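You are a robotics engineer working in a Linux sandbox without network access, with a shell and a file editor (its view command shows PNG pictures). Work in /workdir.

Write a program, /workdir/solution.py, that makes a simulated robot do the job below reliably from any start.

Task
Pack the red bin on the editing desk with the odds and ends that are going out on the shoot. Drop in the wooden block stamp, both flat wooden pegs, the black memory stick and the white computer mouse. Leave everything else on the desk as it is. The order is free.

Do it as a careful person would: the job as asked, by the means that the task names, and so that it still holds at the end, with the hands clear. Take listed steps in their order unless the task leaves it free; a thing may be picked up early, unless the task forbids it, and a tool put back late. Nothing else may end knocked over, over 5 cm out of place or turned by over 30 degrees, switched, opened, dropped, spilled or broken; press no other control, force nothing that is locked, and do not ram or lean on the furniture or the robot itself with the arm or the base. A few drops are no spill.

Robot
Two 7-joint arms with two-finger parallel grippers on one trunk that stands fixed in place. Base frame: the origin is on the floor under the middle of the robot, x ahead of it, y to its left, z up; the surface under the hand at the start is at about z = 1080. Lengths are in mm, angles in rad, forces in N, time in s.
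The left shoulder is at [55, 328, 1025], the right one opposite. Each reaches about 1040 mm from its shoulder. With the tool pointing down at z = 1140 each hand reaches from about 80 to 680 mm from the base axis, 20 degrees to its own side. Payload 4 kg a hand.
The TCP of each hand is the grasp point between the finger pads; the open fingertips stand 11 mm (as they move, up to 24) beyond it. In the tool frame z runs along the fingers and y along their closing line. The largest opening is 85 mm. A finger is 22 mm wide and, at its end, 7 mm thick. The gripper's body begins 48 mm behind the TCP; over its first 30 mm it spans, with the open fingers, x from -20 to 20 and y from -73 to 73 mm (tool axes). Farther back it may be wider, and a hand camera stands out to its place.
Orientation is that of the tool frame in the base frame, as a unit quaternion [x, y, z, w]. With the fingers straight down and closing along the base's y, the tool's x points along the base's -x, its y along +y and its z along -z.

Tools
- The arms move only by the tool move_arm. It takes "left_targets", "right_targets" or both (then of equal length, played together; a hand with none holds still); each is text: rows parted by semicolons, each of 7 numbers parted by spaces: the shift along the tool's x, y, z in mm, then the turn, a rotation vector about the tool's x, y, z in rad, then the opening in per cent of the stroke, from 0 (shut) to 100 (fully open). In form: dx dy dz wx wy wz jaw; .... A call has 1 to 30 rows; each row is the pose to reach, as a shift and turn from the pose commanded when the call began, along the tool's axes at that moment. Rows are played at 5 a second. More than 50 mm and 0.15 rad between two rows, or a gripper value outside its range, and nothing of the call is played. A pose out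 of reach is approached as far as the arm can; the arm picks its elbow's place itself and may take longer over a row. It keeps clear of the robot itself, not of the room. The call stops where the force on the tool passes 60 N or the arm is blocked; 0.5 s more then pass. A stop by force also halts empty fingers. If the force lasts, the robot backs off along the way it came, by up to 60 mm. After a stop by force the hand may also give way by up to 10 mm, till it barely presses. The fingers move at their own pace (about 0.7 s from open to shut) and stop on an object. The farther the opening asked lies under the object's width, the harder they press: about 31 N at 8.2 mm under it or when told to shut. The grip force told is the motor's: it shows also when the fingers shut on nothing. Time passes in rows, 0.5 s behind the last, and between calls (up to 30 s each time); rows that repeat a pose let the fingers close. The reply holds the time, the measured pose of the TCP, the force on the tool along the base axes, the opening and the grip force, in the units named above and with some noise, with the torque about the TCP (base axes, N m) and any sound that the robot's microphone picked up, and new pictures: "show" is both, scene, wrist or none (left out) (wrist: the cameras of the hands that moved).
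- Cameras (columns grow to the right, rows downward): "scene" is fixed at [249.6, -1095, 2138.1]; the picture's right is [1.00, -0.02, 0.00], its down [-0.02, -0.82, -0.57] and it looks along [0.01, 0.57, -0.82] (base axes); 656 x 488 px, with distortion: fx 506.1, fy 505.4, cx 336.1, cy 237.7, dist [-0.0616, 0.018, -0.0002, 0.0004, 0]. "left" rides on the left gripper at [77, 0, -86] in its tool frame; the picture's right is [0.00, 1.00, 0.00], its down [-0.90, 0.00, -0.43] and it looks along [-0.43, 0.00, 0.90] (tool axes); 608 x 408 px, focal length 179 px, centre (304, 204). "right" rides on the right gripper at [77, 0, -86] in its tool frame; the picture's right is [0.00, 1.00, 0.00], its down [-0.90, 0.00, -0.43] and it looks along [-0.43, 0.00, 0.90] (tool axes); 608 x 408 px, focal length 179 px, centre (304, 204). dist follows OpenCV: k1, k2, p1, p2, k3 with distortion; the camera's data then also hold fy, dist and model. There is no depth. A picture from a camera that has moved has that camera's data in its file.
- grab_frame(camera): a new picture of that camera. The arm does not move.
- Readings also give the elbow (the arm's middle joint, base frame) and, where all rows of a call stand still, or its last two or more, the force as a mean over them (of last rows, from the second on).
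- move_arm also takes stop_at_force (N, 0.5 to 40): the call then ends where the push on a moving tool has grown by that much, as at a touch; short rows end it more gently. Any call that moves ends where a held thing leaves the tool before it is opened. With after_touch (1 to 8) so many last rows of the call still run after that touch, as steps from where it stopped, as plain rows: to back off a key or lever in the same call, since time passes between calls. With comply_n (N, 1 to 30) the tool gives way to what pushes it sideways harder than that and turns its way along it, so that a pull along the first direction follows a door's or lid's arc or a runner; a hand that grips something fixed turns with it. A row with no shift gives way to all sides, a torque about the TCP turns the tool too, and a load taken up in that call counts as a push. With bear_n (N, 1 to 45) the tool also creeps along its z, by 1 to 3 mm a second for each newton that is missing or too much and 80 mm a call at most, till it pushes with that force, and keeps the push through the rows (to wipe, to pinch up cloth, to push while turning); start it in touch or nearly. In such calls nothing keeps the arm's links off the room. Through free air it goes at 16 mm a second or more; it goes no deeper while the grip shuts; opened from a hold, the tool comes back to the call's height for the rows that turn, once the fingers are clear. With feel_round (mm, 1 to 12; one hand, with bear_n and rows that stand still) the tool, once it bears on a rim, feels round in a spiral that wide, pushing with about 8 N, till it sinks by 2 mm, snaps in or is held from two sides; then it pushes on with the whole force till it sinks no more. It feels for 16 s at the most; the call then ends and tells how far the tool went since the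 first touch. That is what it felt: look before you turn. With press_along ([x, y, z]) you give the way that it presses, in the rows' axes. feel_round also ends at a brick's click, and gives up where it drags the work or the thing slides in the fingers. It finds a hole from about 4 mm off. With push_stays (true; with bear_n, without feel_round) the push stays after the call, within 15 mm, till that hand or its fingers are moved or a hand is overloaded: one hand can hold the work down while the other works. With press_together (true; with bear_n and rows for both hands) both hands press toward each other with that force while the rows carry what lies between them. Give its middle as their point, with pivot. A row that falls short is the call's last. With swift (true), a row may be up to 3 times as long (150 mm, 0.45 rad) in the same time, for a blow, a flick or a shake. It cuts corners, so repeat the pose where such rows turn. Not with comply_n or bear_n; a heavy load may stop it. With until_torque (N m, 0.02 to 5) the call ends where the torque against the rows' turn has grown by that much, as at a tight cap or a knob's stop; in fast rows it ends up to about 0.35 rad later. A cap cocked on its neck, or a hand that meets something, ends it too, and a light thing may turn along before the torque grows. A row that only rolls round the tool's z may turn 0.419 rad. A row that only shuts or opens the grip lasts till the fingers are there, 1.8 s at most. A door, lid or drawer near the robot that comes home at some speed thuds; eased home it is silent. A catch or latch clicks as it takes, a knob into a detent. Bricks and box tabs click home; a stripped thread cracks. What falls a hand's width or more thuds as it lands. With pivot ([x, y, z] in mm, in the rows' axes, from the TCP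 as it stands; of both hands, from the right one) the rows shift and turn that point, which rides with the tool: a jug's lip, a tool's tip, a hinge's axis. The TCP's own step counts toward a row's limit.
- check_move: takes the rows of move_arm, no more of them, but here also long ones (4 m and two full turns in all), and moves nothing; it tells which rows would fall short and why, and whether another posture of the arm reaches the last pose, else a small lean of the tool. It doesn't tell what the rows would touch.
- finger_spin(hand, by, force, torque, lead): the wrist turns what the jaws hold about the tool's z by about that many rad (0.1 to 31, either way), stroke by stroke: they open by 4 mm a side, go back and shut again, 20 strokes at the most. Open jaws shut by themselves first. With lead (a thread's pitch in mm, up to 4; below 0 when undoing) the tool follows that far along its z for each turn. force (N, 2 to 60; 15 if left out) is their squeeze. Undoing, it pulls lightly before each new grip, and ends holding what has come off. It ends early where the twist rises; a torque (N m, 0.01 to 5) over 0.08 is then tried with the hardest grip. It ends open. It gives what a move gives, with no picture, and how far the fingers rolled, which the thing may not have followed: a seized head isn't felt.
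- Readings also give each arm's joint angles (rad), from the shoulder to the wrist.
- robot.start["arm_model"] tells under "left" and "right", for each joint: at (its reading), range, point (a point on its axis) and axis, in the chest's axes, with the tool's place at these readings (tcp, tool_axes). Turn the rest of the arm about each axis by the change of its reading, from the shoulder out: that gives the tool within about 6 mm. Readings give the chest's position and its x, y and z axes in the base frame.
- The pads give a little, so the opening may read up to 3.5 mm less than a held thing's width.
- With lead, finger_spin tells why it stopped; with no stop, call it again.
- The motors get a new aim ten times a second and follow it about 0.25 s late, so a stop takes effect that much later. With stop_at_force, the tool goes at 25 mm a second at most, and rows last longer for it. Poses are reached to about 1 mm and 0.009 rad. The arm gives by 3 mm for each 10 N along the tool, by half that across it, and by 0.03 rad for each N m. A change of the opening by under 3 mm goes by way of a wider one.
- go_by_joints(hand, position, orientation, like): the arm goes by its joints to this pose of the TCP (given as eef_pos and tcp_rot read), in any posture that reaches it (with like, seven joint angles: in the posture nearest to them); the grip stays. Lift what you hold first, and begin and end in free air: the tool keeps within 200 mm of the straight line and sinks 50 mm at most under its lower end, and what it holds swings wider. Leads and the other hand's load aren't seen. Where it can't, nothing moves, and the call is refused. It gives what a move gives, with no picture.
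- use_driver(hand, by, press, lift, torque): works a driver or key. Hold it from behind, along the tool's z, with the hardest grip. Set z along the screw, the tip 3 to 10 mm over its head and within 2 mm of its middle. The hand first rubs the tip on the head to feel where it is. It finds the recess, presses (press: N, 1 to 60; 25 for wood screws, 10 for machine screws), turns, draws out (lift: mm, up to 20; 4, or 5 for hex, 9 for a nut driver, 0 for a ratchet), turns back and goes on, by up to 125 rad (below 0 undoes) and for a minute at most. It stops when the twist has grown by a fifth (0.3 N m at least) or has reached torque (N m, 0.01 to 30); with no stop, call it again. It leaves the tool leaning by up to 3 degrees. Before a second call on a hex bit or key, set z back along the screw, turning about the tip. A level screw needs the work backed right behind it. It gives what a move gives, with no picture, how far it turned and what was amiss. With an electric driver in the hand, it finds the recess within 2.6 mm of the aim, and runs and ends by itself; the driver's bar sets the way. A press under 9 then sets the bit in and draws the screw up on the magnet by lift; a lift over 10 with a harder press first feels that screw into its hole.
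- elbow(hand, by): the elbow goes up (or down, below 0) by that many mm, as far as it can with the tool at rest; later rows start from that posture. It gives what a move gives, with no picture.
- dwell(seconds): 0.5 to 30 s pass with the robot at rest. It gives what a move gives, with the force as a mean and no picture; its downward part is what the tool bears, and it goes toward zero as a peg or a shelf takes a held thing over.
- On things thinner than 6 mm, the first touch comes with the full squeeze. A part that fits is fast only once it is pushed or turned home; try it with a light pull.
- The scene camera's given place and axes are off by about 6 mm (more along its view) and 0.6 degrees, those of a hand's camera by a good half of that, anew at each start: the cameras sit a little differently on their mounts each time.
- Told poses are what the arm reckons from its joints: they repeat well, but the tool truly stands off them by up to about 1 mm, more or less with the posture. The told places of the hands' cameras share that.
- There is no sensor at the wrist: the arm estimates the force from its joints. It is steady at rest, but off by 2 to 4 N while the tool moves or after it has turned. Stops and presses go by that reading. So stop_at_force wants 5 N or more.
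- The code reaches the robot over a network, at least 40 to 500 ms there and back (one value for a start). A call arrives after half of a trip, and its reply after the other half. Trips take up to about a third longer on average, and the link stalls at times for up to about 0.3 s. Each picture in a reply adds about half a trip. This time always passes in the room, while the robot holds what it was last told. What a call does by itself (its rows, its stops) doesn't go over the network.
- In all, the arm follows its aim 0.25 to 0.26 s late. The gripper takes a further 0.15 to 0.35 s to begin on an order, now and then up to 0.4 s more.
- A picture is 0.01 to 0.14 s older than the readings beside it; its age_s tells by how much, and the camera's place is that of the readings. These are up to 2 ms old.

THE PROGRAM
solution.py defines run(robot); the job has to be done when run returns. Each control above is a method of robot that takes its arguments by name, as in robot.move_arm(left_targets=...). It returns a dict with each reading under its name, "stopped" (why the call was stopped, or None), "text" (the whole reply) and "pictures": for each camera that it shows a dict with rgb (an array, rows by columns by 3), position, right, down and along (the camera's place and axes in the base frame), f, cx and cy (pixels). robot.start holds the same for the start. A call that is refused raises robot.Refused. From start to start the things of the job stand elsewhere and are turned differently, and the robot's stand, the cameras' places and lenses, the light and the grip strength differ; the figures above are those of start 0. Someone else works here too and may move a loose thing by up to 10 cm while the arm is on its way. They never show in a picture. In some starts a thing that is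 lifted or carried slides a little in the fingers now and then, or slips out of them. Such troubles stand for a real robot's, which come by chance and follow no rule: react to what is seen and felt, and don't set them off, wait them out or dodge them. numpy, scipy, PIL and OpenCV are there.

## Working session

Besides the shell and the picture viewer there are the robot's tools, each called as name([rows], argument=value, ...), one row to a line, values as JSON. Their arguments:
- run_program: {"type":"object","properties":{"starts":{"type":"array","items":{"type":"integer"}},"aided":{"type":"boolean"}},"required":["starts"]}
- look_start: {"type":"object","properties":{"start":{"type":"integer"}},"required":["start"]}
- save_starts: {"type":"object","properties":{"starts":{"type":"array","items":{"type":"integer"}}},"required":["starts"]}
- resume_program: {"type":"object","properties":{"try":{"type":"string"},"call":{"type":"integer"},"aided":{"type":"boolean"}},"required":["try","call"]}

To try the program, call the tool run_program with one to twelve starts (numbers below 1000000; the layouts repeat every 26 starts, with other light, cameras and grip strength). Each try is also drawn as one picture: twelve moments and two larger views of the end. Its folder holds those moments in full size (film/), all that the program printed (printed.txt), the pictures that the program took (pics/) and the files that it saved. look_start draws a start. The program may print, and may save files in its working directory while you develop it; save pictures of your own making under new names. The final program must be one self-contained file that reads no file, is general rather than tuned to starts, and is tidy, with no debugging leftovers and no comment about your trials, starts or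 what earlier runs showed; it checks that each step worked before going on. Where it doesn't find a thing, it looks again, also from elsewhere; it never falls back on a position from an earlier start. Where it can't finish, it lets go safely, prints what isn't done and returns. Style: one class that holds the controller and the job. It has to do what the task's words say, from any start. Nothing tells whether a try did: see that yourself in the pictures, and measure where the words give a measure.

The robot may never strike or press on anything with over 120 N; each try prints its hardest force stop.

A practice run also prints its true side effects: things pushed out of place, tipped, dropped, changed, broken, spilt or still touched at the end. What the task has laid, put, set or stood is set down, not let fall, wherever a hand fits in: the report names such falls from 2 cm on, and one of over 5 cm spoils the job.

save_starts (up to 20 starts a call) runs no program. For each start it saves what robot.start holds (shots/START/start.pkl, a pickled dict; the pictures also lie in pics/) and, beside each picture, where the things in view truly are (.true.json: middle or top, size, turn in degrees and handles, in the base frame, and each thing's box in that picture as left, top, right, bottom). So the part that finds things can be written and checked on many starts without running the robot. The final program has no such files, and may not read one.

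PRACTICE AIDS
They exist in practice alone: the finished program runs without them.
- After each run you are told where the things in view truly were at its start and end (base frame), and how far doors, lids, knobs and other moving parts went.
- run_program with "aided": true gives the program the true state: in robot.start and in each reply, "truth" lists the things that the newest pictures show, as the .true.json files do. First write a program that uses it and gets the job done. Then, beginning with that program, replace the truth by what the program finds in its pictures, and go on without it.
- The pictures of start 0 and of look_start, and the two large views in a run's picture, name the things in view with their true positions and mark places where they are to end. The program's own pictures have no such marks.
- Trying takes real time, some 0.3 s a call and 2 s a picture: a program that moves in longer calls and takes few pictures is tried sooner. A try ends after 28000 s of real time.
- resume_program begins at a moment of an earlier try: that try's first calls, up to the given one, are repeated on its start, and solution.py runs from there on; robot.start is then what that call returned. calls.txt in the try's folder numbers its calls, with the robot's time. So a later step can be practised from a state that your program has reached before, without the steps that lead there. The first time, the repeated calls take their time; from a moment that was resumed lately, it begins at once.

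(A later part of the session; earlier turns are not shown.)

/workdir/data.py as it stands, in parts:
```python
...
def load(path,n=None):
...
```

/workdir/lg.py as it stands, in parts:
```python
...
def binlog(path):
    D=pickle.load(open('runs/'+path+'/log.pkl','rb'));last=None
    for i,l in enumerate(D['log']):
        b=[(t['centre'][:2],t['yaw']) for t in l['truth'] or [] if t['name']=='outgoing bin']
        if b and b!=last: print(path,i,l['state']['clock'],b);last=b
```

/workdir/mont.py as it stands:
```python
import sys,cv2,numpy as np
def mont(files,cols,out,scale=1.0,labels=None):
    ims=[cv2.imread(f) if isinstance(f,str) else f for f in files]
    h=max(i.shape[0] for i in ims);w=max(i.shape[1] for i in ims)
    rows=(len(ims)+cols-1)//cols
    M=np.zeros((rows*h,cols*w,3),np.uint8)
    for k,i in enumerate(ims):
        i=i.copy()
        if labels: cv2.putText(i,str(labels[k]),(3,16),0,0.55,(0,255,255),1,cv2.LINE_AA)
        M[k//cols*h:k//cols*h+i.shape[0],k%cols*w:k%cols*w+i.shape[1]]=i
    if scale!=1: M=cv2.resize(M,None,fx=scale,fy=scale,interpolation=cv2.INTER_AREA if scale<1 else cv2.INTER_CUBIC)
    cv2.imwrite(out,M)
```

```bash
cd /workdir && cat dev/p5_move.py dev/p6_job.py
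```

```text
    # ------------------------------------------------------------------ the arm

    def choose_arm(self, hand):
        self.hand = hand
        joints = self.robot.start["arm_model"][hand]
        self.shoulder = np.array(self.robot.start["chest position"]) + [*joints["point"][0][:2], 0]
        self.roll_sign = np.sign(joints["axis"][6][2])
        self.ahead = np.arctan2(*((self.pose_point() if self.bin is None else self.bin) - self.shoulder)[1::-1])

    def read(self, name):
        return self.state[f"{self.hand}_{name}"]

    def pose_point(self):
        return np.array(self.read("eef_pos"), float)

    def pose(self):
        """The measured pose, its spin counted on as the last joint has it."""
        axes = Rotation.from_quat(self.read("tcp_rot")).as_matrix()
        joints = self.read("joint angles")
        roll = joints[6] if joints[5] > 0 else self.wrap(joints[6] + np.pi)
        rough = self.bearing(self.pose_point() - HAND * axes[:, 2]) + self.roll_sign * roll
        return self.poses_of(axes, rough) + [*self.pose_point(), 0, 0, 0]

    def roll(self):
        """The spin of the tool from where its camera is on the far side from the shoulder."""
        return self.pose()[5] - self.bearing(self.pose())

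    def follow(self, waypoints, step=30.0, **options):
        """Moves through the waypoints; tells whether it went on to the end unhindered."""
        poses = [self.pose()]
        for goal in waypoints:
            change = goal - poses[-1]
            count = max(np.linalg.norm(change[:3]) / step, np.linalg.norm(change[3:]) / 0.1, 1)
            poses.extend(np.linspace(poses[-1], goal, int(np.ceil(count)) + 1)[1:])
        poses = np.array(poses[1:] + poses[-1:])
        for part in np.array_split(poses, -(-len(poses) // 24)):
            here = self.pose()
            back = self.tool_axes(here).T
            rows = np.column_stack([(part[:, :3] - here[:3]) @ back.T,
                                    Rotation.from_matrix(back @ self.tool_axes(part)).as_rotvec(),
                                    np.full(len(part), 100 * self.opening / STROKE)])
            text = ";".join(" ".join(f"{value:.4f}" for value in row) for row in rows)
            self.state = self.robot.move_arm(**{f"{self.hand}_targets": text}, show="none", **options)
            miss = self.pose() - part[-1]
            if self.state["stopped"] or np.linalg.norm(miss[:3]) > 12 or np.linalg.norm(miss[3:]) > 0.045:
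                return False
        return True

    def travel(self, goal, margin=28.0):
        """Goes to a pose round whatever is known to stand in the way; tells whether it got there."""
        waypoints, gap = self.plan_path(self.pose(), goal, margin)
        if gap > 0:
            return self.follow(waypoints, step=np.interp(gap, [5, 25], [10, 30]))
        own_gap = self.clearance(self.pose(), self.moving_balls())[0].min()
        return gap > min(own_gap, 0) - 20 and self.follow(waypoints, step=10, stop_at_force=12)

    def set_jaws(self, opening):
        self.opening = opening
        rows = ";".join([f"0 0 0 0 0 0 {100 * opening / STROKE:.2f}"] * 2)
        self.state = self.robot.move_arm(**{f"{self.hand}_targets": rows}, show="none")

    def shift(self, up, **options):
        return self.follow([self.pose() + [0, 0, up, 0, 0, 0]], **options)

    def by_joints(self, pose):
        """Goes by the joints to a high pose, in the plain posture; tells whether there was a way."""
        like = [float(self.roll_sign * self.bearing(pose)), 0.0, 0.0, 1.0, 0.0, 1.8, 0.0]
        turn = Rotation.from_matrix(self.tool_axes(pose)).as_quat().tolist()
        try:
            self.state = self.robot.go_by_joints(hand=self.hand, position=pose[:3].tolist(),
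                                                 orientation=turn, like=like)
        except self.robot.Refused:
            return False
        return not self.state["stopped"]

    def settle_posture(self, pose):
        """Takes up the plain posture; a wrist bent the other way is first stretched to turn it over."""
        if self.by_joints(pose) and self.read("joint angles")[5] > 0:
            return
        here = self.pose()
        wrist = here[:3] - HAND * self.tool_axes(here)[:, 2]
        stretched = here.copy()
        stretched[3:5] = 0.87 * self.lean_of(self.unit(wrist - self.read("elbow")))
        swing = np.linspace(here, stretched, 16)
        swing[:, :3] = wrist + HAND * self.tool_axes(swing)[..., 2]
        self.follow(swing[1:])
        swing[:, 5] = pose[5]
        self.by_joints(swing[-1])
        self.follow([*swing[::-1], pose])

    def raise_elbow(self):
        """Brings an elbow that has drifted aside back to its highest place, where the plans take it to be."""
        pose = self.pose()
        if np.linalg.norm(self.arm_shape(pose, self.tool_axes(pose))[0] - self.read("elbow")) > 45:
            self.state = self.robot.elbow(hand=self.hand, by=60)

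    def look(self, camera=None):
        """A new view from the hand's camera, or from the named one."""
        camera = camera or self.hand
        picture = self.robot.grab_frame(camera=camera)["pictures"][camera]
        view = self.make_view(picture, None if camera == "scene" else self.read("opening"))
        if self.bin is not None:
            self.mark_colours(view)
        return view

    def look_from(self, place, height=230, roll=0.0):
        """A view from over this place, or from as near to it as the arm reaches with room and ease."""
        away = place - self.shoulder[:2]
        away *= np.clip(np.linalg.norm(away), 300, 640) / np.linalg.norm(away)
        poses = np.array([self.easy_pose([*(self.shoulder[:2] + away), DESK + height + more], roll, lean=0.35)
                          for more in range(0, 140, 20)])
        balls = np.vstack([self.hand_balls(STROKE), self.load])
        gaps = self.clearance(poses, balls)[0].min(-1)
        arrived = self.travel(poses[np.argmax(np.minimum(gaps, 28))])
        if arrived and not len(self.load):
            self.raise_elbow()
            if self.opening < STROKE:
                self.set_jaws(STROKE)
        return self.look()

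    # ------------------------------------------------------------------ finding

    def rise(self):
        """Lifts the hand straight up, over the low things that may stand beside it."""
        return self.follow([self.easy_pose(self.pose()[:3] + 55 * UP, self.roll())], step=15)

    def find_bin(self):
        """Finds the bin in the scene picture, or else from either hand as it rises."""
        self.bin = self.fit_bin([self.make_view(self.robot.start["pictures"]["scene"])])
        for hand in ("left", "right") * 3:
            if self.bin is None:
                self.choose_arm(hand)
                self.rise()
                self.bin = self.fit_bin([self.look(), self.look("scene")])
        if self.bin is None:
            raise LookupError("the red bin is nowhere to be seen")

    def take_up_arm(self):
        """Brings the arm that is nearer to the bin up before it, in the plain posture."""
        self.choose_arm("left" if self.bin[1] > 0 else "right")
        self.rise()
        outlook = [*(self.shoulder[:2] + 340 * self.flat_axes(self.ahead)[0]), DESK + 260]
        self.roll_range = max(MOST_ROLL, abs(self.roll()) + 0.1)
        self.travel(self.easy_pose(outlook, np.clip(self.roll(), -2.2, 2.2)), margin=45)
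        self.roll_range = MOST_ROLL
        self.settle_posture(self.easy_pose(outlook, lean=0.35))

    def locate_bin(self, views):
        """Puts the bin, with all that is in it, where these views show it; gives how far off that is."""
        old, new = self.bin, self.fit_bin(views)
        if new is None or np.linalg.norm(new[:2] - old[:2]) > 200:
            return 0.0
        self.bin = new
        for thing in self.packed:
            thing.place = new[:2] + (thing.place - old[:2]) @ self.flat_axes(new[2] - old[2])
            thing.yaw += new[2] - old[2]
        for view in views:
            self.mark_colours(view)
        return np.linalg.norm((new - old) * [1, 1, BIN_HALF])

    def survey(self):
        """Looks over the desk, and finds the bin, the things and the room round them."""
        views = [self.look()]
        self.locate_bin(views)
        self.find_desk_edge(views + [self.look("scene")])
        views = self.calibrate(views + [self.look_from(self.from_desk(station)) for station in STATIONS])
        self.locate_bin(views)
        self.find_desk_edge(views)
        self.update(views)

    def look_into_bin(self, roll=0.0):
        """A view from over the bin, which is followed if it was moved; None if the hand didn't get there."""
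        for _ in range(3):
            place = self.bin[:2] + 110 * self.unit(self.shoulder[:2] - self.bin[:2])
            view = self.look_from(place, BIN_HEIGHT + 80, roll)
            if self.bin_outline(view.eye[:2], self.bin) > 0:
                return None
            if self.locate_bin([view]) < 20:
                break
        return view

    def newly_covered(self):
        """Looks into the bin; gives the places on its floor that have been covered since the last such look."""
        view = self.look_into_bin() or self.look_into_bin()
        if view is None:
            return np.zeros((0, 2))
        floor = self.bin[:2] + FLOOR @ self.flat_axes(self.bin[2])
        covered = self.sample(view, view.clear & ~view.red, self.at_height(floor, DESK + BIN_FLOOR + 4)) > 0.5
        fresh = ndimage.binary_opening(covered & ~ndimage.binary_dilation(self.covered, iterations=3))
        self.covered = covered
        return floor[fresh]

    def search(self, places):
        """Looks from one place after another, till all that is missing has been seen."""
        for place in places:
            if not Counter(self.missing) - Counter(thing.kind.name for thing in self.sure_things()):
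                break
            place = self.from_desk(np.clip(self.on_desk(place), [-700, 30], [700, 330]))
            self.update([self.look_from(place, 200, self.random.uniform(-0.5, 0.5))])

    def ring(self, middle, radius):
        return middle + radius * self.flat_axes(self.random.uniform(0, 2) + np.arange(5) * 0.4 * np.pi)[0].T

    def search_desk(self):
        stations = self.from_desk(STATIONS + self.random.normal(size=(len(STATIONS), 2)) * 30)
        self.search([*stations, *self.ring(self.bin[:2], 220), *self.from_desk([(-650, 200), (600, 200)])])

    def examine(self, thing):
        """Takes a near look at a doubtful thing, and drops it if the doubt remains."""
        self.forget(thing)
        self.update([self.look_from(thing.place, 130)])
        if not any(self.overlap(thing, other) for other in self.sure_things()):
            self.misses += [thing.place] * (MOST_MISSES // 2)

    # ------------------------------------------------------------------ the job

    def holding(self, style):
        return 0.5 * style.width - 1 < self.read("opening") < 1.15 * style.width + 6

    def touch_down(self, pose, beyond):
        """Feels its way down to the pose and `beyond` it; gives how high over the pose it came to rest."""
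        self.follow([pose - [0, 0, beyond, 0, 0, 0]], step=2, stop_at_force=6)
        return self.pose()[2] - pose[2]

    def withdraw(self, way):
        """Goes back up a way in, from wherever on it the hand is."""
        return self.follow(way[1::-1] if self.pose()[2] < way[1, 2] else way[:1], step=13)

    def aim(self, grip):
        """Goes over the thing, looks again and corrects the grip; tells whether that is still good."""
        thing, (way, gap) = grip.thing, self.grip_way(grip)
        self.opening = grip.style.opening
        if not self.travel(way[0]):
            self.misses.append(thing.place)
            return False
        self.update([self.look()])
        near = [other for other in self.sure_things()
                if other.kind is thing.kind and np.linalg.norm(other.place - thing.place) < 16]
        if not near:
            self.forget(thing)
            self.misses.append(thing.place)
            self.search([thing.place, *self.ring(thing.place, 100)])
            return False
        grip.thing = near[0]
        if np.cos(grip.thing.yaw - thing.yaw) < 0:
            grip.choice[0] = 1 - grip.choice[0]
        turn = self.wrap(2 * (grip.thing.yaw - thing.yaw)) / 2
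        if grip.style.twist > 1.5:
            grip.choice[1] -= turn
            turn = 0.0
        return abs(turn) < 0.25 and self.grip_way(grip)[1] > min(gap, 8) - 4

    def close_in(self, grip, way):
        """Lowers the fingers round the thing, to just over the desk, and shuts them; tells if they hold it."""
        style = grip.style
        if not self.follow(way[:2], step=8, stop_at_force=8):
            return False
        if grip.thing.kind.level > 30:
            high = self.touch_down(way[2], 0)
        else:
            growth = self.tip_length(style.width) - self.tip_length(style.opening)
            spare = TIP_GAP - growth * self.tool_axes(way[2])[2, 2]
            high = self.touch_down(way[2], spare + 2) + spare
            self.shift(spare + max(-high, 0) + 0.5)
        if high > 6:
            return False
        self.set_jaws(0.0)
        return self.holding(style)

    def carry(self, grip, taken, release):
        """Brings the held thing down onto free floor in the bin. Gives the way that it came in by and
        the thing as it lies there, or None twice."""
        for _ in range(3):
            if self.holding(grip.style):
                self.look_into_bin(np.clip(self.roll(), -1.5, 1.5))
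            if not self.holding(grip.style):
                break
            way, lying = self.plan_setting(grip.thing, taken, release)
            if self.travel(way[0]) and self.holding(grip.style):
                if self.follow(way[1:2], step=8, stop_at_force=8):
                    self.touch_down(way[2], 10)
                return way, lying if self.holding(grip.style) else None
        return None, None

    def let_go(self):
        """Lowers what the hand may hold till it rests, opens the fingers and rises."""
        if len(self.load) and self.read("opening") > 3:
            self.shift(DESK + 15 - self.pose()[2], step=4, stop_at_force=6)
            self.set_jaws(min(self.read("opening") + 20, STROKE))
        self.load = self.load[:0]
        while self.pose()[2] < DESK + HOVER and self.rise():
            pass

    def pack(self, grip):
        """Takes a thing, sets it down in the bin and looks that it is there; if not, looks where it fell."""
        thing, style, (way, _) = grip.thing, grip.style, self.grip_way(grip)
        if not self.close_in(grip, way):
            self.set_jaws(style.opening)
            self.withdraw(way)
            self.misses.append(thing.place)
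            return
        self.forget(thing)
        thing.yaw += grip.choice[1] * (style.twist < 1.5)
        taken, release = self.pose(), min(style.width + 20, STROKE)
        self.load = self.thing_balls(thing)
        self.load[:, :3] = (self.load[:, :3] - taken[:3]) @ self.tool_axes(taken)
        self.withdraw(way)
        way, lying = self.carry(grip, taken, release)
        parted = self.pose()[:2]
        if way is not None:
            self.shift(2)
            self.set_jaws(release)
            self.withdraw(way)
            self.load = self.load[:0]
        self.let_go()
        places = self.newly_covered()
        if len(places) * FLOOR_STEP ** 2 > 200:
            yaw = np.angle(np.sum(((places - places.mean(0)) @ [1, 1j]) ** 2)) / 2
            self.packed.append(lying or Record(kind=thing.kind, place=places.mean(0), yaw=yaw))
            self.missing.remove(thing.kind.name)
            self.things = [other for other in self.things if other.kind.name in self.missing]
        else:
            self.search([parted, *self.ring(parted, 130)])

    def work(self):
        self.find_bin()
        self.take_up_arm()
        self.survey()
        self.newly_covered()
        searches = 0
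        for _ in range(ATTEMPTS):
            things = [thing for thing in self.things if self.misses_at(thing) < MOST_MISSES]
            grips = [self.plan_grip(thing) for thing in things if thing.score > SURE]
            if grips:
                grip = min(grips, key=lambda g: g.cost + 4 * self.misses_at(g.thing) - 40 * min(g.thing.score, 0.8))
                if self.aim(grip):
                    self.pack(grip)
            elif things:
                self.examine(things[0])
            elif self.missing and searches < SEARCHES:
                searches += 1
                self.search_desk()
            else:
                break

    def do_job(self):
        try:
            self.work()
        except (self.robot.Refused, LookupError, ValueError) as trouble:
            print(f"Had to stop: {trouble}")
            self.let_go()
        print(f"Not in the bin: {', '.join(self.missing)}." if self.missing else "All five things are in the bin.")
```

```bash
cd /workdir && cat dev/d3.py dev/r1.py dev/r2.py dev/fin.py; cat lg.py t_ev.py t_sw.py; ls; ls runs 2>/dev/null | tail -40
```

```text
def make_dev(robot):
    import pickle, traceback
    log=[];out=[];shown=[];np.set_printoptions(suppress=True,linewidth=200,precision=2)
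    class W:
        start=robot.start
        def __getattr__(s,n): return getattr(robot,n)
        def grab_frame(s,camera):
            r=robot.grab_frame(camera=camera);p=dict(r['pictures'][camera]);p['rgb']=cv2.imencode('.png',np.ascontiguousarray(p['rgb']))[1]
            log.append(dict(camera=camera,picture=p,truth=r.get('truth'),load=P.load.copy(),bin=P.bin,mount=P.mount_error,state={k:v for k,v in P.state.items() if k not in('pictures','truth','arm_model')}))
            out.append(f"pic {len(log)-1}");return r
        def move_arm(s,**k):
            r=robot.move_arm(**k)
            if r['stopped'] and 'as much as was asked' not in r['stopped']: say('STOP '+r['stopped'][:60]+f" at {P.pose()[:3].round()}",True)
            return r
    def say(t,loud=False):
        out.append(f"{P.state['clock']:.0f} {t}")
        if loud and len(shown)<14: print(out[-1]);shown.append(1)
    def nm(t): return f"{t.kind.name}{KINDS.index(t.kind)}@{t.place.round()}/{np.degrees(t.yaw)%180:.0f} {getattr(t,'score',0):.2f}"
    B=BinPacker
    class D(B):
        def plan_path(s,*a):
            r=B.plan_path(s,*a);s.gap=r[1];return r
        def travel(s,goal,**k):
            done=B.travel(s,goal,**k);p=s.pose();e=s.arm_shape(p,s.tool_axes(p))[0]
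            say(f"travel {goal.round(2)} gap {s.gap:.0f} {done}",s.gap<3 or not done and not s.state['stopped']);out[-1]+=f" miss {np.abs(p-goal).round(2)} elbow off {np.linalg.norm(e-s.read('elbow')):.0f} {s.read('joint angles')}"
            return done
        def update(s,v):
            r=B.update(s,v);say('seen '+' '.join(map(nm,r))+' | '+' '.join(nm(t) for t in s.things if not any(t is o for o in r)));return r
        def aim(s,g):
            t=nm(g.thing);say(f"grip {t} o{g.style.opening} {g.choice} gap {s.grip_way(g)[1]:.0f} cost {g.cost:.1f}")
            r=B.aim(s,g);say(f"aim {t} {r} gap {s.grip_way(g)[1]:.0f}",not r);return r
        def touch_down(s,*a):
            r=B.touch_down(s,*a);say(f"touch {r:.1f} opening {s.read('opening')}");return r
        def close_in(s,g,w):
            r=B.close_in(s,g,w);say(f"close {nm(g.thing)} {r} {s.read('opening')}",not r);return r
        def plan_setting(s,t,k,o):
            w,l=B.plan_setting(s,t,k,o);say(f"setting {nm(l)} gap {s.way_cost(w[:,None],np.vstack([s.hand_balls(o),s.load]))[1]}");return w,l
        def newly_covered(s):
            r=B.newly_covered(s);say(f"covered {len(r)*4} of {s.covered.sum()*4}",20<len(r)*4<400);return r
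        def locate_bin(s,v):
            r=B.locate_bin(s,v);say(f"bin {s.bin} by {r:.1f}",r>8 and s.clutter is not None);return r
        def raise_elbow(s):
            f=lambda:(s.arm_shape(s.pose(),s.tool_axes(s.pose()))[0]-s.read('elbow')).round()
            a=f();t=s.state['clock'];B.raise_elbow(s)
            if s.state['clock']!=t: say(f"elbow {a} -> {f()} {s.state['clock']-t:.1f}s {s.state['stopped']}",True)
        def examine(s,t):
            say('examine '+nm(t),True);B.examine(s,t)
        def search_desk(s):
            say('search desk',True);B.search_desk(s)
        def work(s):
            try: B.work(s)
            except Exception: traceback.print_exc();raise
    P=D(W());P.say=say
    def save():
        print('pics',len(log))
        open('trace.txt','w').write('\n'.join(out)+'\n')
        pickle.dump(dict(start=robot.start,log=log,out=out,desk=(P.desk_axes,P.desk_origin)),open('log.pkl','wb'))
    return P,save


def run(robot):
    P,save=make_dev(robot)
    try: P.do_job()
    finally: save()


def run(robot):
    # dev only: lets each thing fall once on its way to the bin
    P,save=make_dev(robot);rng=np.random.default_rng(int(abs(robot.start['left_eef_pos'][0])*10));done=[]
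    carry=P.carry
    def slip(grip,taken,release):
        n=grip.thing.kind.name
        if done.count(n)<(2 if n=='stamp' else P.missing.count(n) if not done.count(n) else 1):
            done.append(n)
            goal=P.easy_pose([*(P.bin[:2]+110*P.unit(P.shoulder[:2]-P.bin[:2])),DESK+220],np.clip(P.roll(),-1.5,1.5),lean=.35)
            w,_=P.plan_path(P.pose(),goal,28);w=np.vstack([P.pose(),w]);f=rng.uniform(0.2,3.0);k=int(f)
            P.follow([*w[1:k+1],w[k]+(f-k)*(w[k+1]-w[k])]);P.set_jaws(min(grip.style.width+12,85));P.set_jaws(0.)
            P.say(f"DROP {n} at {P.pose()[:3].round()} outline {P.bin_outline(P.pose()[:2],P.bin):.0f}",True)
        return carry(grip,taken,release)
    P.carry=slip
    try: P.do_job()
    finally: save()


def run(robot):
    BinPacker(robot).do_job()
import pickle,types,numpy as np,cv2,sol
from sol import *
from mont import mont
np.set_printoptions(suppress=True,linewidth=180,precision=2)
def L(path):
    D=pickle.load(open('runs/'+path+'/log.pkl','rb'));P=BinPacker(types.SimpleNamespace(start=D['start']))
    P.bin=D['log'][-1]['bin'];P.choose_arm('left' if P.bin[1]>0 else 'right');P.desk_axes,P.desk_origin=D['desk'];P.mount_error=D['log'][-1]['mount'];P.D=D
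    return P
def V(P,i):
    l=P.D['log'][i];p=dict(l['picture']);p['rgb']=cv2.imdecode(p['rgb'],1);P.load=l['load'];P.state=l['state']
    v=P.make_view(p,None if l['camera']=='scene' else l['state'][P.hand+'_opening']);P.mark_colours(v);v.truth=l['truth'] or [];P.load=P.load[:0];return v
def bgr(v): return np.clip(v.rgb[...,::-1],0,255).astype(np.uint8).copy()
def binlog(path):
    D=pickle.load(open('runs/'+path+'/log.pkl','rb'));last=None
    for i,l in enumerate(D['log']):
        b=[(t['centre'][:2],t['yaw']) for t in l['truth'] or [] if t['name']=='outgoing bin']
        if b and b!=last: print(path,i,l['state']['clock'],b);last=b
# single-view detector statistics against logged truth:  t_ev.py kind-indices run-prefixes
from lg import *
import sys,glob,os,multiprocessing as mp
NM={'archive stamp':0,'wooden peg':2,'memory stick':3,'computer mouse':4}
def truths(P,v):
    o=[]
    for t in v.truth:
        c=np.array(t['centre'])
        if t['name'] in NM and not(t['name']=='memory stick' and P.on_desk(c)[1]>415 and P.on_desk(c)[0]>0) and c[2]<1125:
            k=NM[t['name']];yaw=np.radians(t['yaw'])
            if k==0 and c[2]<1110: k=1;d=np.array(t['handles'][0])-c;yaw=np.arctan2(d[1],d[0])-np.pi/2
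            o.append((k,c,yaw,t))
    return o
def one(a):
    path,ks=a;P=L(path);rows=[];fp=[]
    for i,l in enumerate(P.D['log'][:int(os.environ.get('N',66))]):
        if l['camera']=='scene' or len(l['load']): continue
        v=V(P,i);T=truths(P,v)
        for ki in ks:
            k=KINDS[ki];F=P.detect([v],k);used=set();pt=k.parts[0]
            for n,c,yaw,t in T:
                if n!=ki or P.bin_outline(c[:2],P.bin)<0: continue
                near=[f for f in F if np.linalg.norm(f.place-c[:2])<14];used|={id(f) for f in near}
                sl=np.linalg.norm(v.eye[:2]-c[:2])/(v.eye[2]-DESK-k.level)
                if np.isfinite(P.match(v,pt,np.array([[*(c[:2]+pt.aside*P.flat_axes(yaw)[1]),yaw]]))[0]) and sl<0.9:
                    f=near[0] if near else None;e=(f.place-c[:2])@P.flat_axes(yaw).T if f else [0,0]
                    rows.append((ki,path,i,round(sl,2),round(v.eye[2]-DESK),f.score if f else 0,*e,np.degrees(P.wrap(2*(f.yaw-yaw))/2) if f else 0))
            for f in F:
                if id(f) not in used and f.score>.5 and not(ki==2 and any('peg' in t['name'] and np.linalg.norm(f.place-t['centre'][:2])<18 for t in v.truth)):
                    on=[n for n,c,_,_ in T if np.linalg.norm(f.place-c[:2])<75]
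                    fp.append((ki,round(float(f.score),2),path[1:3]+path[9:],i,f'on{on[0]}' if on else P.on_desk(f.place).round().astype(int).tolist()))
    return rows,fp
if __name__=='__main__':
    ks=[int(k) for k in sys.argv[1].split(',')];paths=sorted(os.path.basename(os.path.dirname(p)) for g in sys.argv[2:] for p in glob.glob(f'runs/{g}*/log.pkl'))
    R=mp.Pool(2).map(one,[(p,ks) for p in paths],1);rows=[r for a,b in R for r in a];fp=[r for a,b in R for r in b]
    for n in ks:
        r=[x for x in rows if x[0]==n]
        if r:
            s=np.array([x[5:] for x in r]);close=np.array([x[4]<250 for x in r]);ok=s[:,0]>0
            print(n,len(r),'pct 5/20/50',np.percentile(s[:,0],[5,20,50]),'close',np.sort(s[close,0])[:6],'err90',np.percentile(np.abs(s[ok,1:]),90,axis=0),'close max',np.abs(s[ok&close,1:]).max(0))
            print('  worst',[(x[1][1:3]+x[1][9:],x[2],x[3].item(),x[4],round(float(x[5]),2)) for x in sorted(r,key=lambda x:x[5])[:5]])
        f=sorted([x for x in fp if x[0]==n],key=lambda x:-x[1])
        for on in(True,False):
            g=[x[1:] for x in f if isinstance(x[4],str)==on]
            if g: print('  false',len(g),g[:5])
from lg import *
import glob,os
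R=[]
for f in sorted(glob.glob('runs/01*/log.pkl')):
    p=os.path.basename(os.path.dirname(f))
    if p=='012_start3': continue
    P=L(p);sg=1 if P.hand=='left' else -1
    for i,l in enumerate(P.D['log']):
        P.state=l['state'];ps=P.pose();ax=P.tool_axes(ps);e,w,_=P.arm_shape(ps,ax);a=np.array(P.read('elbow'))
        line=P.unit(w-P.shoulder);side=P.unit(np.cross(UP,line));up=np.cross(line,side)
        d=a-P.shoulder;sw=np.arctan2(d@side,d@up);rad=np.hypot(d@side,d@up)
        z=ax[:,2];fore=P.unit(w-e);bend=np.arccos(fore@z)
        R.append((sg,(a-e)@side,(a-e)@line,(a-e)@up,sw,rad,z@side,bend,P.wrap(P.bearing(w)),np.linalg.norm(w-P.shoulder),P.roll(),*P.read('joint angles')))
R=np.array(R);np.save('v/sw.npy',R)
im=np.full((560,1200,3),255,np.uint8)
for k,(c,n) in enumerate([(6,'tool side'),(7,'bend'),(8,'bearing*sg'),(9,'span'),(10,'roll'),(16,'j6')]):
    x=R[:,c]*(R[:,0] if c==8 else 1);ox,oy=k%3*400,k//3*280
    cv2.line(im,(ox,oy+140),(ox+390,oy+140),(200,200,200));cv2.putText(im,f"{n} {x.min():.2f}..{x.max():.2f}",(ox+5,oy+15),0,.5,(0,0,0))
    for xx,r in zip(x,R): cv2.circle(im,(int(ox+10+(xx-x.min())/np.ptp(x)*370),int(oy+140-r[1]*1.3)),1,(0,0,255) if r[0]>0 else (255,0,0),-1)
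cv2.imwrite('v/a.png',im);print(len(R),np.percentile(R[:,1:4],[1,10,50,90,99],axis=0))
data.py
deskf.py
dev
dev_old1
lg.py
mk.sh
mont.py
pics
runs
shots
sol.py
solution.py
start0
summ.py
t_arm.py
t_bin.py
t_cal.py
t_crop.py
t_crop2.py
t_det.py
t_edge.py
t_ev.py
t_fp.py
t_fp2.py
t_grip.py
t_hull.py
t_ly.py
t_map.py
t_mask.py
t_mug.py
t_plan.py
t_show.py
t_sw.py
v
003_start0
004_start0
005_start0
006_start0
007_start13
007_start24
008_start28
008_start38
008_start39
008_start47
009_start38
010_start11
010_start13
010_start21
010_start24
010_start39
010_start9
011_start11
011_start13
011_start39
012_start1
012_start2
012_start3
012_start4
013_start3
013_start5
013_start6
013_start7
```

```bash
cd /workdir && export OMP_NUM_THREADS=1 && python -c "
from lg import *
binlog('013_start6')
" ; grep -n "elbow off" runs/013_start6/trace.txt | awk '{print}' | cut -c1-230 | sed -n 1,200p | awk 'NR%1==0' | tail -45
```

```text
013_start6 0 13.7 [([398.0, -518.0], 56.0)]
013_start6 32 356.3 [([415.0, -527.0], 54.0)]
013_start6 34 390.6 [([418.0, -530.0], 54.0)]
1:7 travel [ 359.14 -491.6  1340.     -0.14   -0.26    1.7 ] gap 46 True miss [0.04 0.5  0.3  0.   0.   0.  ] elbow off 5 [-0.686, 0.002, -0.18, 0.922, -0.007, 1.92, 2.204]
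5:19 travel [  19.42 -708.23 1310.     -0.35    0.04   -1.68] gap 97 True miss [0.72 0.17 2.   0.01 0.01 0.  ] elbow off 6 [-1.216, -0.007, 0.473, 1.065, -0.007, 1.742, 0.009]
7:22 travel [ 158.38 -613.41 1310.     -0.33   -0.11   -1.24] gap 82 True miss [0.02 0.51 1.   0.   0.01 0.  ] elbow off 22 [-1.016, -0.192, 0.141, 1.222, 0.059, 1.758, -0.058]
9:24 travel [ 267.14 -690.   1310.     -0.3    -0.17   -1.05] gap 73 True miss [0.86 0.1  0.2  0.   0.   0.  ] elbow off 1 [-0.939, 0.082, 0.129, 0.969, -0.014, 1.738, 0.012]
11:28 travel [ 375.5  -500.37 1310.     -0.17   -0.31   -0.5 ] gap 75 True miss [0.6  1.37 1.4  0.   0.01 0.  ] elbow off 3 [-0.642, -0.049, -0.126, 1.096, -0.019, 1.742, 0.019]
13:31 travel [ 546.73 -375.15 1310.     -0.03   -0.35   -0.09] gap 63 True miss [0.03 0.85 1.2  0.   0.   0.  ] elbow off 32 [-0.295, 0.314, -0.393, 0.689, 0.176, 1.812, -0.082]
15:35 travel [ 639.93 -270.2  1310.      0.05   -0.49    0.1 ] gap 58 True miss [0.13 0.3  1.1  0.   0.01 0.  ] elbow off 34 [-0.051, 0.457, -0.429, 0.534, 0.278, 1.682, -0.086]
17:40 travel [ 627.66 -114.48 1310.      0.2    -0.51    0.36] gap 101 True miss [0.24 0.58 0.   0.   0.01 0.  ] elbow off 39 [0.194, 0.485, -0.494, 0.529, 0.332, 1.618, -0.103]
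19:44 travel [ 463.42 -246.86 1310.      0.07   -0.34    0.2 ] gap 112 True miss [0.62 0.24 0.   0.01 0.   0.  ] elbow off 21 [-0.218, 0.098, -0.499, 0.965, 0.066, 1.737, -0.051]
23:57 travel [ 321.59 -476.86 1300.     -0.17   -0.31   -0.51] gap 75 True miss [0.09 0.04 0.8  0.01 0.   0.  ] elbow off 11 [-0.709, -0.195, -0.129, 1.253, -0.042, 1.728, 0.049]
28:63 travel [ 237.68 -695.64 1194.12    0.02    0.02   -0.98] gap 22 True miss [0.32 0.24 0.42 0.   0.   0.  ] elbow off 11 [-0.956, 0.258, 0.237, 1.087, -0.054, 1.827, 0.194]
35:83 travel [ 322.38 -475.45 1300.     -0.17   -0.31   -0.51] gap 30 True miss [0.58 0.85 0.   0.   0.   0.  ] elbow off 7 [-0.665, -0.194, -0.098, 1.255, -0.042, 1.73, 0.047]
39:89 travel [ 224.4  -639.8  1280.     -0.31   -0.16   -1.26] gap 51 True miss [0.3  0.2  0.6  0.   0.   0.01] elbow off 14 [-0.892, -0.11, 0.164, 1.26, 0.023, 1.637, -0.192]
43:94 travel [ 110.54 -741.8  1188.59    0.01   -0.     -2.  ] gap 49 True miss [0.36 0.1  0.11 0.   0.   0.01] elbow off 26 [-1.159, 0.264, 0.44, 1.11, -0.119, 1.791, -0.443]
48:104 travel [ 100.96 -747.14 1194.06    0.11   -0.19   -2.24] gap 1 True miss [0.44 0.04 0.16 0.01 0.   0.01] elbow off 28 [-1.384, 0.367, 0.4, 0.972, -0.326, 1.967, -0.576]
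55:128 travel [ 320.84 -478.19 1300.     -0.17   -0.3    -0.52] gap 38 True miss [0.66 0.49 0.6  0.   0.   0.  ] elbow off 12 [-0.712, -0.194, -0.126, 1.257, -0.045, 1.726, 0.052]
59:135 travel [ 117.5  -726.   1280.     -0.35   -0.05   -1.1 ] gap 62 True miss [0.3 0.2 0.8 0.  0.  0. ] elbow off 4 [-1.093, 0.007, 0.347, 1.157, -0.009, 1.632, 0.337]
63:140 travel [ 102.64 -730.16 1188.75    0.02   -0.01   -1.98] gap 71 True miss [0.24 0.16 0.15 0.   0.   0.  ] elbow off 20 [-1.213, 0.237, 0.367, 1.138, -0.087, 1.794, -0.426]
69:158 travel [ 320.85 -478.18 1300.     -0.17   -0.3    -1.04] gap 27 True miss [1.35 0.68 1.   0.   0.   0.01] elbow off 4 [-0.632, -0.199, -0.068, 1.264, -0.03, 1.724, -0.48]
73:163 travel [ 308.58 -531.7  1198.01    0.      0.02    0.15] gap 25 True miss [0.48 0.1  0.29 0.   0.   0.  ] elbow off 5 [-0.656, 0.042, 0.023, 1.328, 0.009, 1.792, 0.831]
75:178 travel [ 322.07 -476.   1300.     -0.17   -0.31   -0.51] gap 26 True miss [0.73 0.5  0.5  0.   0.   0.  ] elbow off 1 [-0.571, -0.192, -0.037, 1.255, -0.016, 1.728, 0.017]
80:188 travel [ 605.4  -177.67 1194.24    0.04   -0.12    0.29] gap 26 True miss [0.5  0.07 0.64 0.01 0.01 0.  ] elbow off 28 [0.176, 0.627, -0.309, 0.524, 0.201, 1.876, -0.052]
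87:207 travel [ 322.05 -476.05 1300.     -0.17   -0.31   -0.51] gap 62 True miss [0.35 0.25 0.1  0.01 0.   0.  ] elbow off 6 [-0.644, -0.194, -0.087, 1.257, -0.03, 1.724, 0.037]
91:212 travel [ 466.6  -355.3  1280.     -0.02   -0.35    0.38] gap 50 True miss [1.2  1.3  0.4  0.   0.01 0.  ] elbow off 10 [-0.377, 0.042, -0.339, 1.121, 0.021, 1.635, 0.431]
95:220 travel [ 640.84 -320.7  1195.62    0.04   -0.17    0.3 ] gap 38 True miss [0.46 0.3  0.32 0.   0.   0.01] elbow off 40 [-0.14, 0.644, -0.466, 0.518, 0.279, 1.836, 0.194]
101:237 travel [ 322.04 -476.06 1300.     -0.17   -0.31   -0.3 ] gap 28 True miss [1.44 1.66 0.7  0.   0.   0.  ] elbow off 22 [-0.838, -0.201, -0.204, 1.258, -0.086, 1.73, 0.293]
105:241 travel [ 480.09 -512.17 1202.78   -0.01   -0.28    0.19] gap 51 True miss [0.61 0.93 1.18 0.   0.   0.  ] elbow off 22 [-0.723, 0.182, -0.293, 1.208, -0.058, 1.497, 0.625]
107:256 travel [ 320.91 -478.08 1300.     -0.17   -0.3    -0.52] gap 54 True miss [0.51 0.52 0.4  0.   0.   0.  ] elbow off 16 [-0.777, -0.197, -0.161, 1.257, -0.066, 1.726, 0.077]
112:267 travel [ 612.94 -193.24 1195.78    0.33   -0.04    1.47] gap 27 True miss [0.46 0.66 0.38 0.01 0.   0.  ] elbow off 40 [-0.058, 0.672, -0.466, 0.504, -0.014, 1.873, 1.169]
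119:292 travel [ 320.71 -478.42 1300.     -0.17   -0.3    -0.52] gap 39 True miss [0.31 0.12 0.4  0.01 0.   0.  ] elbow off 29 [-0.92, -0.197, -0.258, 1.248, -0.094, 1.733, 0.108]
124:301 travel [ 223.49 -651.32 1198.3     0.19   -0.08   -1.56] gap 21 True miss [0.39 0.18 0.3  0.   0.01 0.  ] elbow off 1 [-1.187, 0.227, 0.059, 1.131, -0.168, 1.93, -0.36]
130:318 travel [ 320.56 -478.68 1300.     -0.17   -0.3    -0.99] gap 22 True miss [0.66 0.22 0.   0.   0.   0.  ] elbow off 30 [-0.951, -0.199, -0.267, 1.25, -0.113, 1.735, -0.349]
134:327 travel [ 419.5  -612.81 1203.23   -0.22    0.04    1.9 ] gap 49 True miss [0.9  0.61 0.37 0.01 0.   0.  ] elbow off 38 [-0.766, 0.323, -0.401, 1.014, 0.356, 1.761, 2.367]
136:345 travel [ 320.58 -478.66 1300.     -0.17   -0.3    -0.52] gap 45 True miss [0.38 0.26 0.3  0.   0.   0.  ] elbow off 30 [-0.941, -0.197, -0.267, 1.248, -0.105, 1.735, 0.113]
141:356 travel [ 629.11 -430.58 1196.17   -0.51   -0.04   -1.47] gap 20 True miss [0.01 0.78 0.37 0.   0.   0.  ] elbow off 60 [-0.084, 0.754, -0.742, 0.489, 1.096, 2.026, -1.497]
146:365 travel [ 626.23 -403.79 1196.36   -0.53   -0.04   -1.47] gap 24 True miss [0.67 0.09 0.26 0.   0.   0.01] elbow off 60 [-0.028, 0.754, -0.735, 0.494, 1.11, 2.049, -1.527]
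153:389 travel [ 320.73 -478.4  1300.     -0.17   -0.3    -0.52] gap 66 True miss [0.33 0.4  0.   0.   0.   0.  ] elbow off 45 [-1.094, -0.208, -0.36, 1.25, -0.147, 1.737, 0.162]
156:395 travel [ 321.47 -479.09 1300.     -0.17   -0.3    -0.52] gap 74 True miss [0.27 0.31 0.1  0.01 0.   0.  ] elbow off 38 [-1.054, -0.197, -0.333, 1.243, -0.14, 1.742, 0.148]
```

```bash
cd /workdir && cat t_grip.py deskf.py data.py t_crop2.py mont.py; ls shots | tr '\n' ' '
```

```text
# grip + setting plans for all 26 layouts, true things, true-shaped clutter
from data import *
from deskf import things
import time,sys
NM={'archive stamp':0,'wooden peg':2,'memory stick':3,'computer mouse':4}
P0,W,S,T0=cal(SETS[3]);P0.things=[f for k in KINDS for f in P0.detect(W[:9],k)[:2] if f.score>.6];P0.map_clutter(W[:9]);R0,o0,_=frame(T0)
def setup(s):
    st=pickle.load(open(f'shots/{s}/start.pkl','rb'));P=BinPacker(types.SimpleNamespace(start=st));T=things(s);R,o,a=frame(T)
    b=[t for t in T if t['name']=='outgoing bin'][0];P.bin=np.array([*b['centre'][:2],np.radians(b['yaw'])]);P.choose_arm('left' if P.bin[1]>0 else 'right')
    P.desk_axes=P0.desk_axes@R0.T@R;P.desk_origin=(P0.desk_origin-o0)@R0.T@R+o;P.clutter=P0.clutter
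    P.things=[Record(**vars(KINDS[NM[t['name']]]),place=np.array(t['centre'][:2]),yaw=np.radians(t['yaw']),score=1) for t in T if t['name'] in NM and not(t['name']=='memory stick' and (R@(t['centre'][:2]-o))[0]>-300)]
    return P
if __name__=='__main__':
  for s in (map(int,sys.argv[1:]) if sys.argv[1:] else range(26)):
    P=setup(s);line=f'{s:2d}';t0=time.time()
    for t in P.things:
        g=P.plan_grip(t);c=g.choice
        line+=f" | {t.name} o{g.style.opening} c{g.cost:.1f} g{g.gap:.0f} "+(f"tw{c[1]:.1f} p{c[2]:.1f} t{c[3]:.2f}" if g.cost>3 else '')
    print(line,f'{time.time()-t0:.1f}s')
import json,pickle,glob,numpy as np,cv2
def things(s):
    seen={}
    for c in ['scene','right','left']:
        for t in json.load(open(f'shots/{s}/pics/000_{c}.true.json'))['things']:
            seen.setdefault((t['name'],tuple(t['centre'])),t)
    return list(seen.values())
def frame(T):
    m=[t for t in T if t['name']=='computer mouse'][0]
    a=np.radians(m['yaw']-15)   # u axis (to the right along the desk)
    R=np.array([[np.cos(a),np.sin(a)],[-np.sin(a),np.cos(a)]])
    return R,np.array(m['centre'][:2]),np.degrees(a)
if __name__=='__main__':
    allt={}
    img=np.full((900,1600,3),255,np.uint8)
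    P=lambda p:(int(p[0]+1150),int(600-p[1]))
    for s in range(26):
        T=things(s);R,o,a=frame(T)
        f=lambda p:R@(np.array(p[:2])-o)
        b=[t for t in T if t['name']=='outgoing bin'][0]
        ba=np.radians(b['yaw']);Rb=np.array([[np.cos(ba),np.sin(ba)],[-np.sin(ba),np.cos(ba)]])
        line=f"{s:2d} base {f([0,0]).round()} sh {f([55,328 if a>-90 else -328]).round()} bin {f(b['centre']).round()} {(b['yaw']-a+45)%90-45:.0f} |"
        for t in T:
            p=f(t['centre'])
            if t['name'] in('archive stamp','wooden peg','memory stick','outgoing bin') and not (t['name']=='memory stick' and p[0]>-300):
                q=np.abs(Rb@(np.array(t['centre'][:2])-b['centre'][:2]))-150
                if t['name']!='outgoing bin': line+=f" {t['name'].split()[1]} {p.round()} {(t['yaw']-a)%180:.0f} d{np.linalg.norm(np.maximum(q,0)):.0f};"
                col={'archive stamp':(0,128,255),'wooden peg':(0,160,0),'memory stick':(0,0,0),'outgoing bin':(150,150,255)}[t['name']]
                cv2.polylines(img,[cv2.boxPoints((P(p),t['size'][:2],-(t['yaw']-a))).astype(int)],True,col,1,cv2.LINE_AA)
            else:
                allt.setdefault(t['name']+str((p/20).round()),(t['name'],p.round(),t['centre'][2],t.get('size'),None if 'yaw' not in t else (t['yaw']-a)))
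        print(line)
    for k,v in sorted(allt.items()):
        if 'key' not in k and 'jaw' not in k and 'mixer' not in k: print(v)
        if v[3]: cv2.polylines(img,[cv2.boxPoints((P(v[1]),v[3][:2],-v[4])).astype(int)],True,(255,0,0),1,cv2.LINE_AA)
    cv2.imwrite('v/desk.png',cv2.resize(img,None,fx=.7,fy=.7,interpolation=cv2.INTER_AREA))
import pickle,numpy as np,types,glob,cv2
import sol
from sol import *
from deskf import frame
np.set_printoptions(suppress=True,linewidth=160,precision=2)
def load(path,n=None):
    D=pickle.load(open(path+'/log.pkl','rb'));st=D['start']
    P=BinPacker(types.SimpleNamespace(start=st))
    P.bin=P.fit_bin([P.make_view(st['pictures']['scene'])]);P.choose_arm('left' if P.bin[1]>0 else 'right')
    views=[];T={}
    for l in D['log'][:n]:
        v=P.make_view(l['picture'],None if l['camera']=='scene' else l['state'][P.hand+'_opening']);P.mark_colours(v);v.truth=l.get('truth');v.state=l['state'];views.append(v)
    for tr in [st.get('truth')]+[v.truth for v in views[:11]]:
        for t in tr or []: T.setdefault((t['name'],tuple(t['centre'])),t)
    P.find_desk_edge(views[:2])
    return P,views,list(T.values()),D
def bgr(v): return np.clip(v.rgb[...,::-1],0,255).astype(np.uint8).copy()
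def cal(path):
    import os
    P,V,T,D=load(path);f=path+'/mount.npy'
    W=[v for v in V if v.on_hand]
    if os.path.exists(f): P.mount_error=np.load(f)
    else: P.calibrate(W[:9]);np.save(f,P.mount_error)
    W=[P.remounted(v,P.mount_error) for v in W];P.bin=P.fit_bin(W[:9]);S=[v for v in V if not v.on_hand]
    P.find_desk_edge(W[:9])
    return P,W,S,T
SETS=['runs/'+p for p in ['007_start13','007_start24','008_start39','008_start38','008_start47','008_start28']]
def job(P,T): return [t for t in T if t['name'] in('archive stamp','wooden peg','computer mouse') or (t['name']=='memory stick' and P.on_desk(np.array(t['centre']))[0]<0)]
from lg import *
import sys
def crops(path,name,lo=0,zmax=1112,n=6,size=110,scale=200):
    P=L(path);out=[]
    for i in range(lo,len(P.D['log'])):
        l=P.D['log'][i]
        T=[t for t in l['truth'] or [] if t['name']==name and t['centre'][2]<zmax and P.bin_outline(np.array(t['centre'][:2]),P.bin)>0]
        if not T or l['camera']=='scene': continue
        v=V(P,i);c=np.array(T[0]['centre']);d=np.linalg.norm(c-v.eye)
        px=P.project(v,c)
        if not P.sample(v,v.clear,c[None])[0]>.9: continue
        r=size*v.focal[0]/((c-v.eye)@v.axes[2])
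        M=np.array([[scale/2/r,0,scale/2-px[0]*scale/2/r],[0,scale/2/r,scale/2-px[1]*scale/2/r]])
        out.append((d,i,cv2.warpAffine(bgr(v),M,(scale,scale),flags=cv2.INTER_CUBIC),T[0]))
    out.sort(key=lambda o:o[0]);return out[:n]
if __name__=='__main__':
    ims=[];lab=[]
    for p in sys.argv[2:]:
        o=crops(p,sys.argv[1],size=80)
        print(p,o[0][3])
        for d,i,im,t in o: ims.append(im);lab.append(f"{p[4:]} {i} d{d:.0f}")
    mont(ims,6,'v/a.png',labels=lab)
import sys,cv2,numpy as np
def mont(files,cols,out,scale=1.0,labels=None):
    ims=[cv2.imread(f) if isinstance(f,str) else f for f in files]
    h=max(i.shape[0] for i in ims);w=max(i.shape[1] for i in ims)
    rows=(len(ims)+cols-1)//cols
    M=np.zeros((rows*h,cols*w,3),np.uint8)
    for k,i in enumerate(ims):
        i=i.copy()
        if labels: cv2.putText(i,str(labels[k]),(3,16),0,0.55,(0,255,255),1,cv2.LINE_AA)
        M[k//cols*h:k//cols*h+i.shape[0],k%cols*w:k%cols*w+i.shape[1]]=i
    if scale!=1: M=cv2.resize(M,None,fx=scale,fy=scale,interpolation=cv2.INTER_AREA if scale<1 else cv2.INTER_CUBIC)
    cv2.imwrite(out,M)
0 1 10 11 12 13 14 15 16 17 18 19 2 20 21 22 23 24 25 3 4 5 6 7 8 9 
```

```bash
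cd /workdir && export OMP_NUM_THREADS=1 && python -c "
import numpy as np
np.set_printoptions(suppress=True,linewidth=200,precision=2)
R=np.load('v/sw.npy');print(R.shape)
print('sg side line up sw rad toolside bend bearing span roll joints')
b=R[np.abs(R[:,1])>52];print(len(b));print(b[::max(1,len(b)//28)])
print(np.percentile(R[:,16]-R[:,7],[1,10,50,90,99]))
"
```

```text
(650, 18)
sg side line up sw rad toolside bend bearing span roll joints
84
[[  1.    52.46  -0.42  -6.83   0.26 200.58   0.01   1.76   1.44 612.59   0.01  -0.78  -0.19   0.45   1.2    0.16   1.77  -0.16]
 [  1.   119.34   0.05 -28.4    0.47 262.63  -0.18   1.67   1.08 502.7   -0.53  -0.28  -0.4    0.4    1.67   0.04   1.64   0.38]
 [  1.    94.71  -0.58 -17.72   0.37 261.94  -0.18   1.67   1.09 503.66  -0.46  -0.45  -0.37   0.33   1.66  -0.02   1.64   0.41]
 [  1.    57.93   0.05  -7.8    0.25 230.55   0.71   1.76  -0.23 565.47   1.49  -0.23   0.29  -0.64   1.39   0.94   1.88  -2.12]
 [  1.    58.21   0.13  -8.86   0.3  199.96   0.     1.76   1.44 612.97  -0.    -0.7   -0.2    0.5    1.2    0.18   1.78  -0.17]
 [  1.   106.56  -0.42 -30.9    0.55 202.55  -0.01   1.77   0.89 608.82  -0.     0.21  -0.29   0.62   1.22   0.33   1.82  -0.33]
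 [  1.    52.46  -0.05  -6.06   0.25 210.86   0.01   1.73   0.18 598.58   0.54   0.38  -0.22   0.35   1.26   0.16   1.74  -0.7 ]
 [  1.    75.11   0.19 -13.69   0.37 209.82  -0.01   1.73   0.21 599.57  -0.     0.58  -0.25   0.48   1.26   0.21   1.76  -0.21]
 [  1.    91.21  -0.01 -20.97   0.45 210.7   -0.     1.72   0.2  597.68  -0.     0.71  -0.27   0.53   1.27   0.27   1.76  -0.28]
 [  1.   -52.8   -0.47  -9.82  -0.35 152.02  -0.01   1.51  -0.22 667.59  -0.     0.56   0.44   0.66   0.89  -0.35   1.54   0.19]
 [  1.   101.87  -0.33 -21.4    0.4  259.99  -0.18   1.69   1.08 506.7   -0.48  -0.37  -0.37   0.38   1.66   0.01   1.66   0.39]
 [ -1.   -60.84   0.17 -11.87  -0.38 164.06  -0.     1.66  -0.09 655.86   0.38  -0.63   0.27  -0.85   0.93   0.29   1.69   0.2 ]
 [ -1.   -55.76  -0.14 -17.32  -0.58 101.04  -0.3    1.93   0.3  706.2    1.76   0.11   0.67  -0.68   0.55   0.78   2.02   1.55]
 [ -1.   -53.35   0.24 -13.46  -0.48 116.03   0.43   1.86  -0.15 696.69  -1.82  -0.35   0.64  -0.57   0.64  -0.1    1.81  -1.87]
 [  1.    55.73   0.12  -7.31   0.25 221.98   0.     1.67   1.16 580.19   0.33  -0.63  -0.24   0.33   1.35   0.15   1.68  -0.49]
 [  1.    68.67  -0.22 -11.13   0.32 219.09   0.     1.66   0.82 585.    -0.5   -0.07  -0.24   0.48   1.33   0.2    1.68   0.29]
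 [  1.   110.08  -0.11 -29.18   0.52 220.15   0.     1.65   1.26 583.97   0.1   -0.17  -0.3    0.64   1.34   0.33   1.71  -0.45]
 [  1.    74.52   0.18 -13.62   0.35 214.7    0.     1.63   0.76 591.55   0.1    0.19  -0.22   0.66   1.3    0.23   1.66  -0.32]
 [  1.    78.63  -0.54 -15.02   0.37 217.42   0.     1.65   0.46 587.28   0.01   0.41  -0.24   0.57   1.32   0.23   1.68  -0.24]
 [  1.   125.19   0.25 -39.43   0.6  222.29   0.01   1.66   1.06 578.66   0.21   0.05  -0.34   0.59   1.36   0.37   1.74  -0.61]
 [  1.    97.01  -0.4  -23.04   0.45 221.89   0.01   1.61   0.74 579.51   0.01   0.3   -0.27   0.67   1.36   0.3    1.66  -0.31]
 [  1.   110.64  -0.06 -29.68   0.52 222.53  -0.01   1.67   0.82 579.24  -0.09   0.18  -0.32   0.56   1.36   0.31   1.72  -0.25]
 [  1.    70.86   0.07 -12.61   0.34 214.5   -0.     1.65   0.69 591.38   0.45   0.21  -0.21   0.62   1.3    0.21   1.67  -0.65]
 [  1.    65.49   0.35 -10.19   0.3  222.1    0.     1.66   0.2  579.81  -0.3    0.42  -0.26   0.38   1.35   0.18   1.68   0.11]
 [  1.    59.97  -0.5  -11.47   0.37 167.2    0.01   1.86   1.59 652.39   0.03  -0.21  -0.15   1.06   0.99   0.25   1.88  -0.21]
 [  1.    83.75  -0.71 -16.74   0.4  216.32  -0.     1.65   0.79 589.66   0.19   0.18  -0.24   0.64   1.31   0.25   1.68  -0.43]
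 [ -1.    62.28  -0.6   -9.63   0.3  210.95   0.01   1.73  -0.51 597.26  -0.    -1.29  -0.22  -0.47   1.25  -0.21   1.75   0.23]
 [ -1.   -56.91  -0.15 -19.19  -0.67  91.55  -0.51   1.92   0.15 712.15  -1.33  -0.03   0.75  -0.73   0.49   1.11   2.05  -1.53]]
[-0.04 -0.    0.    0.03  0.09]
```

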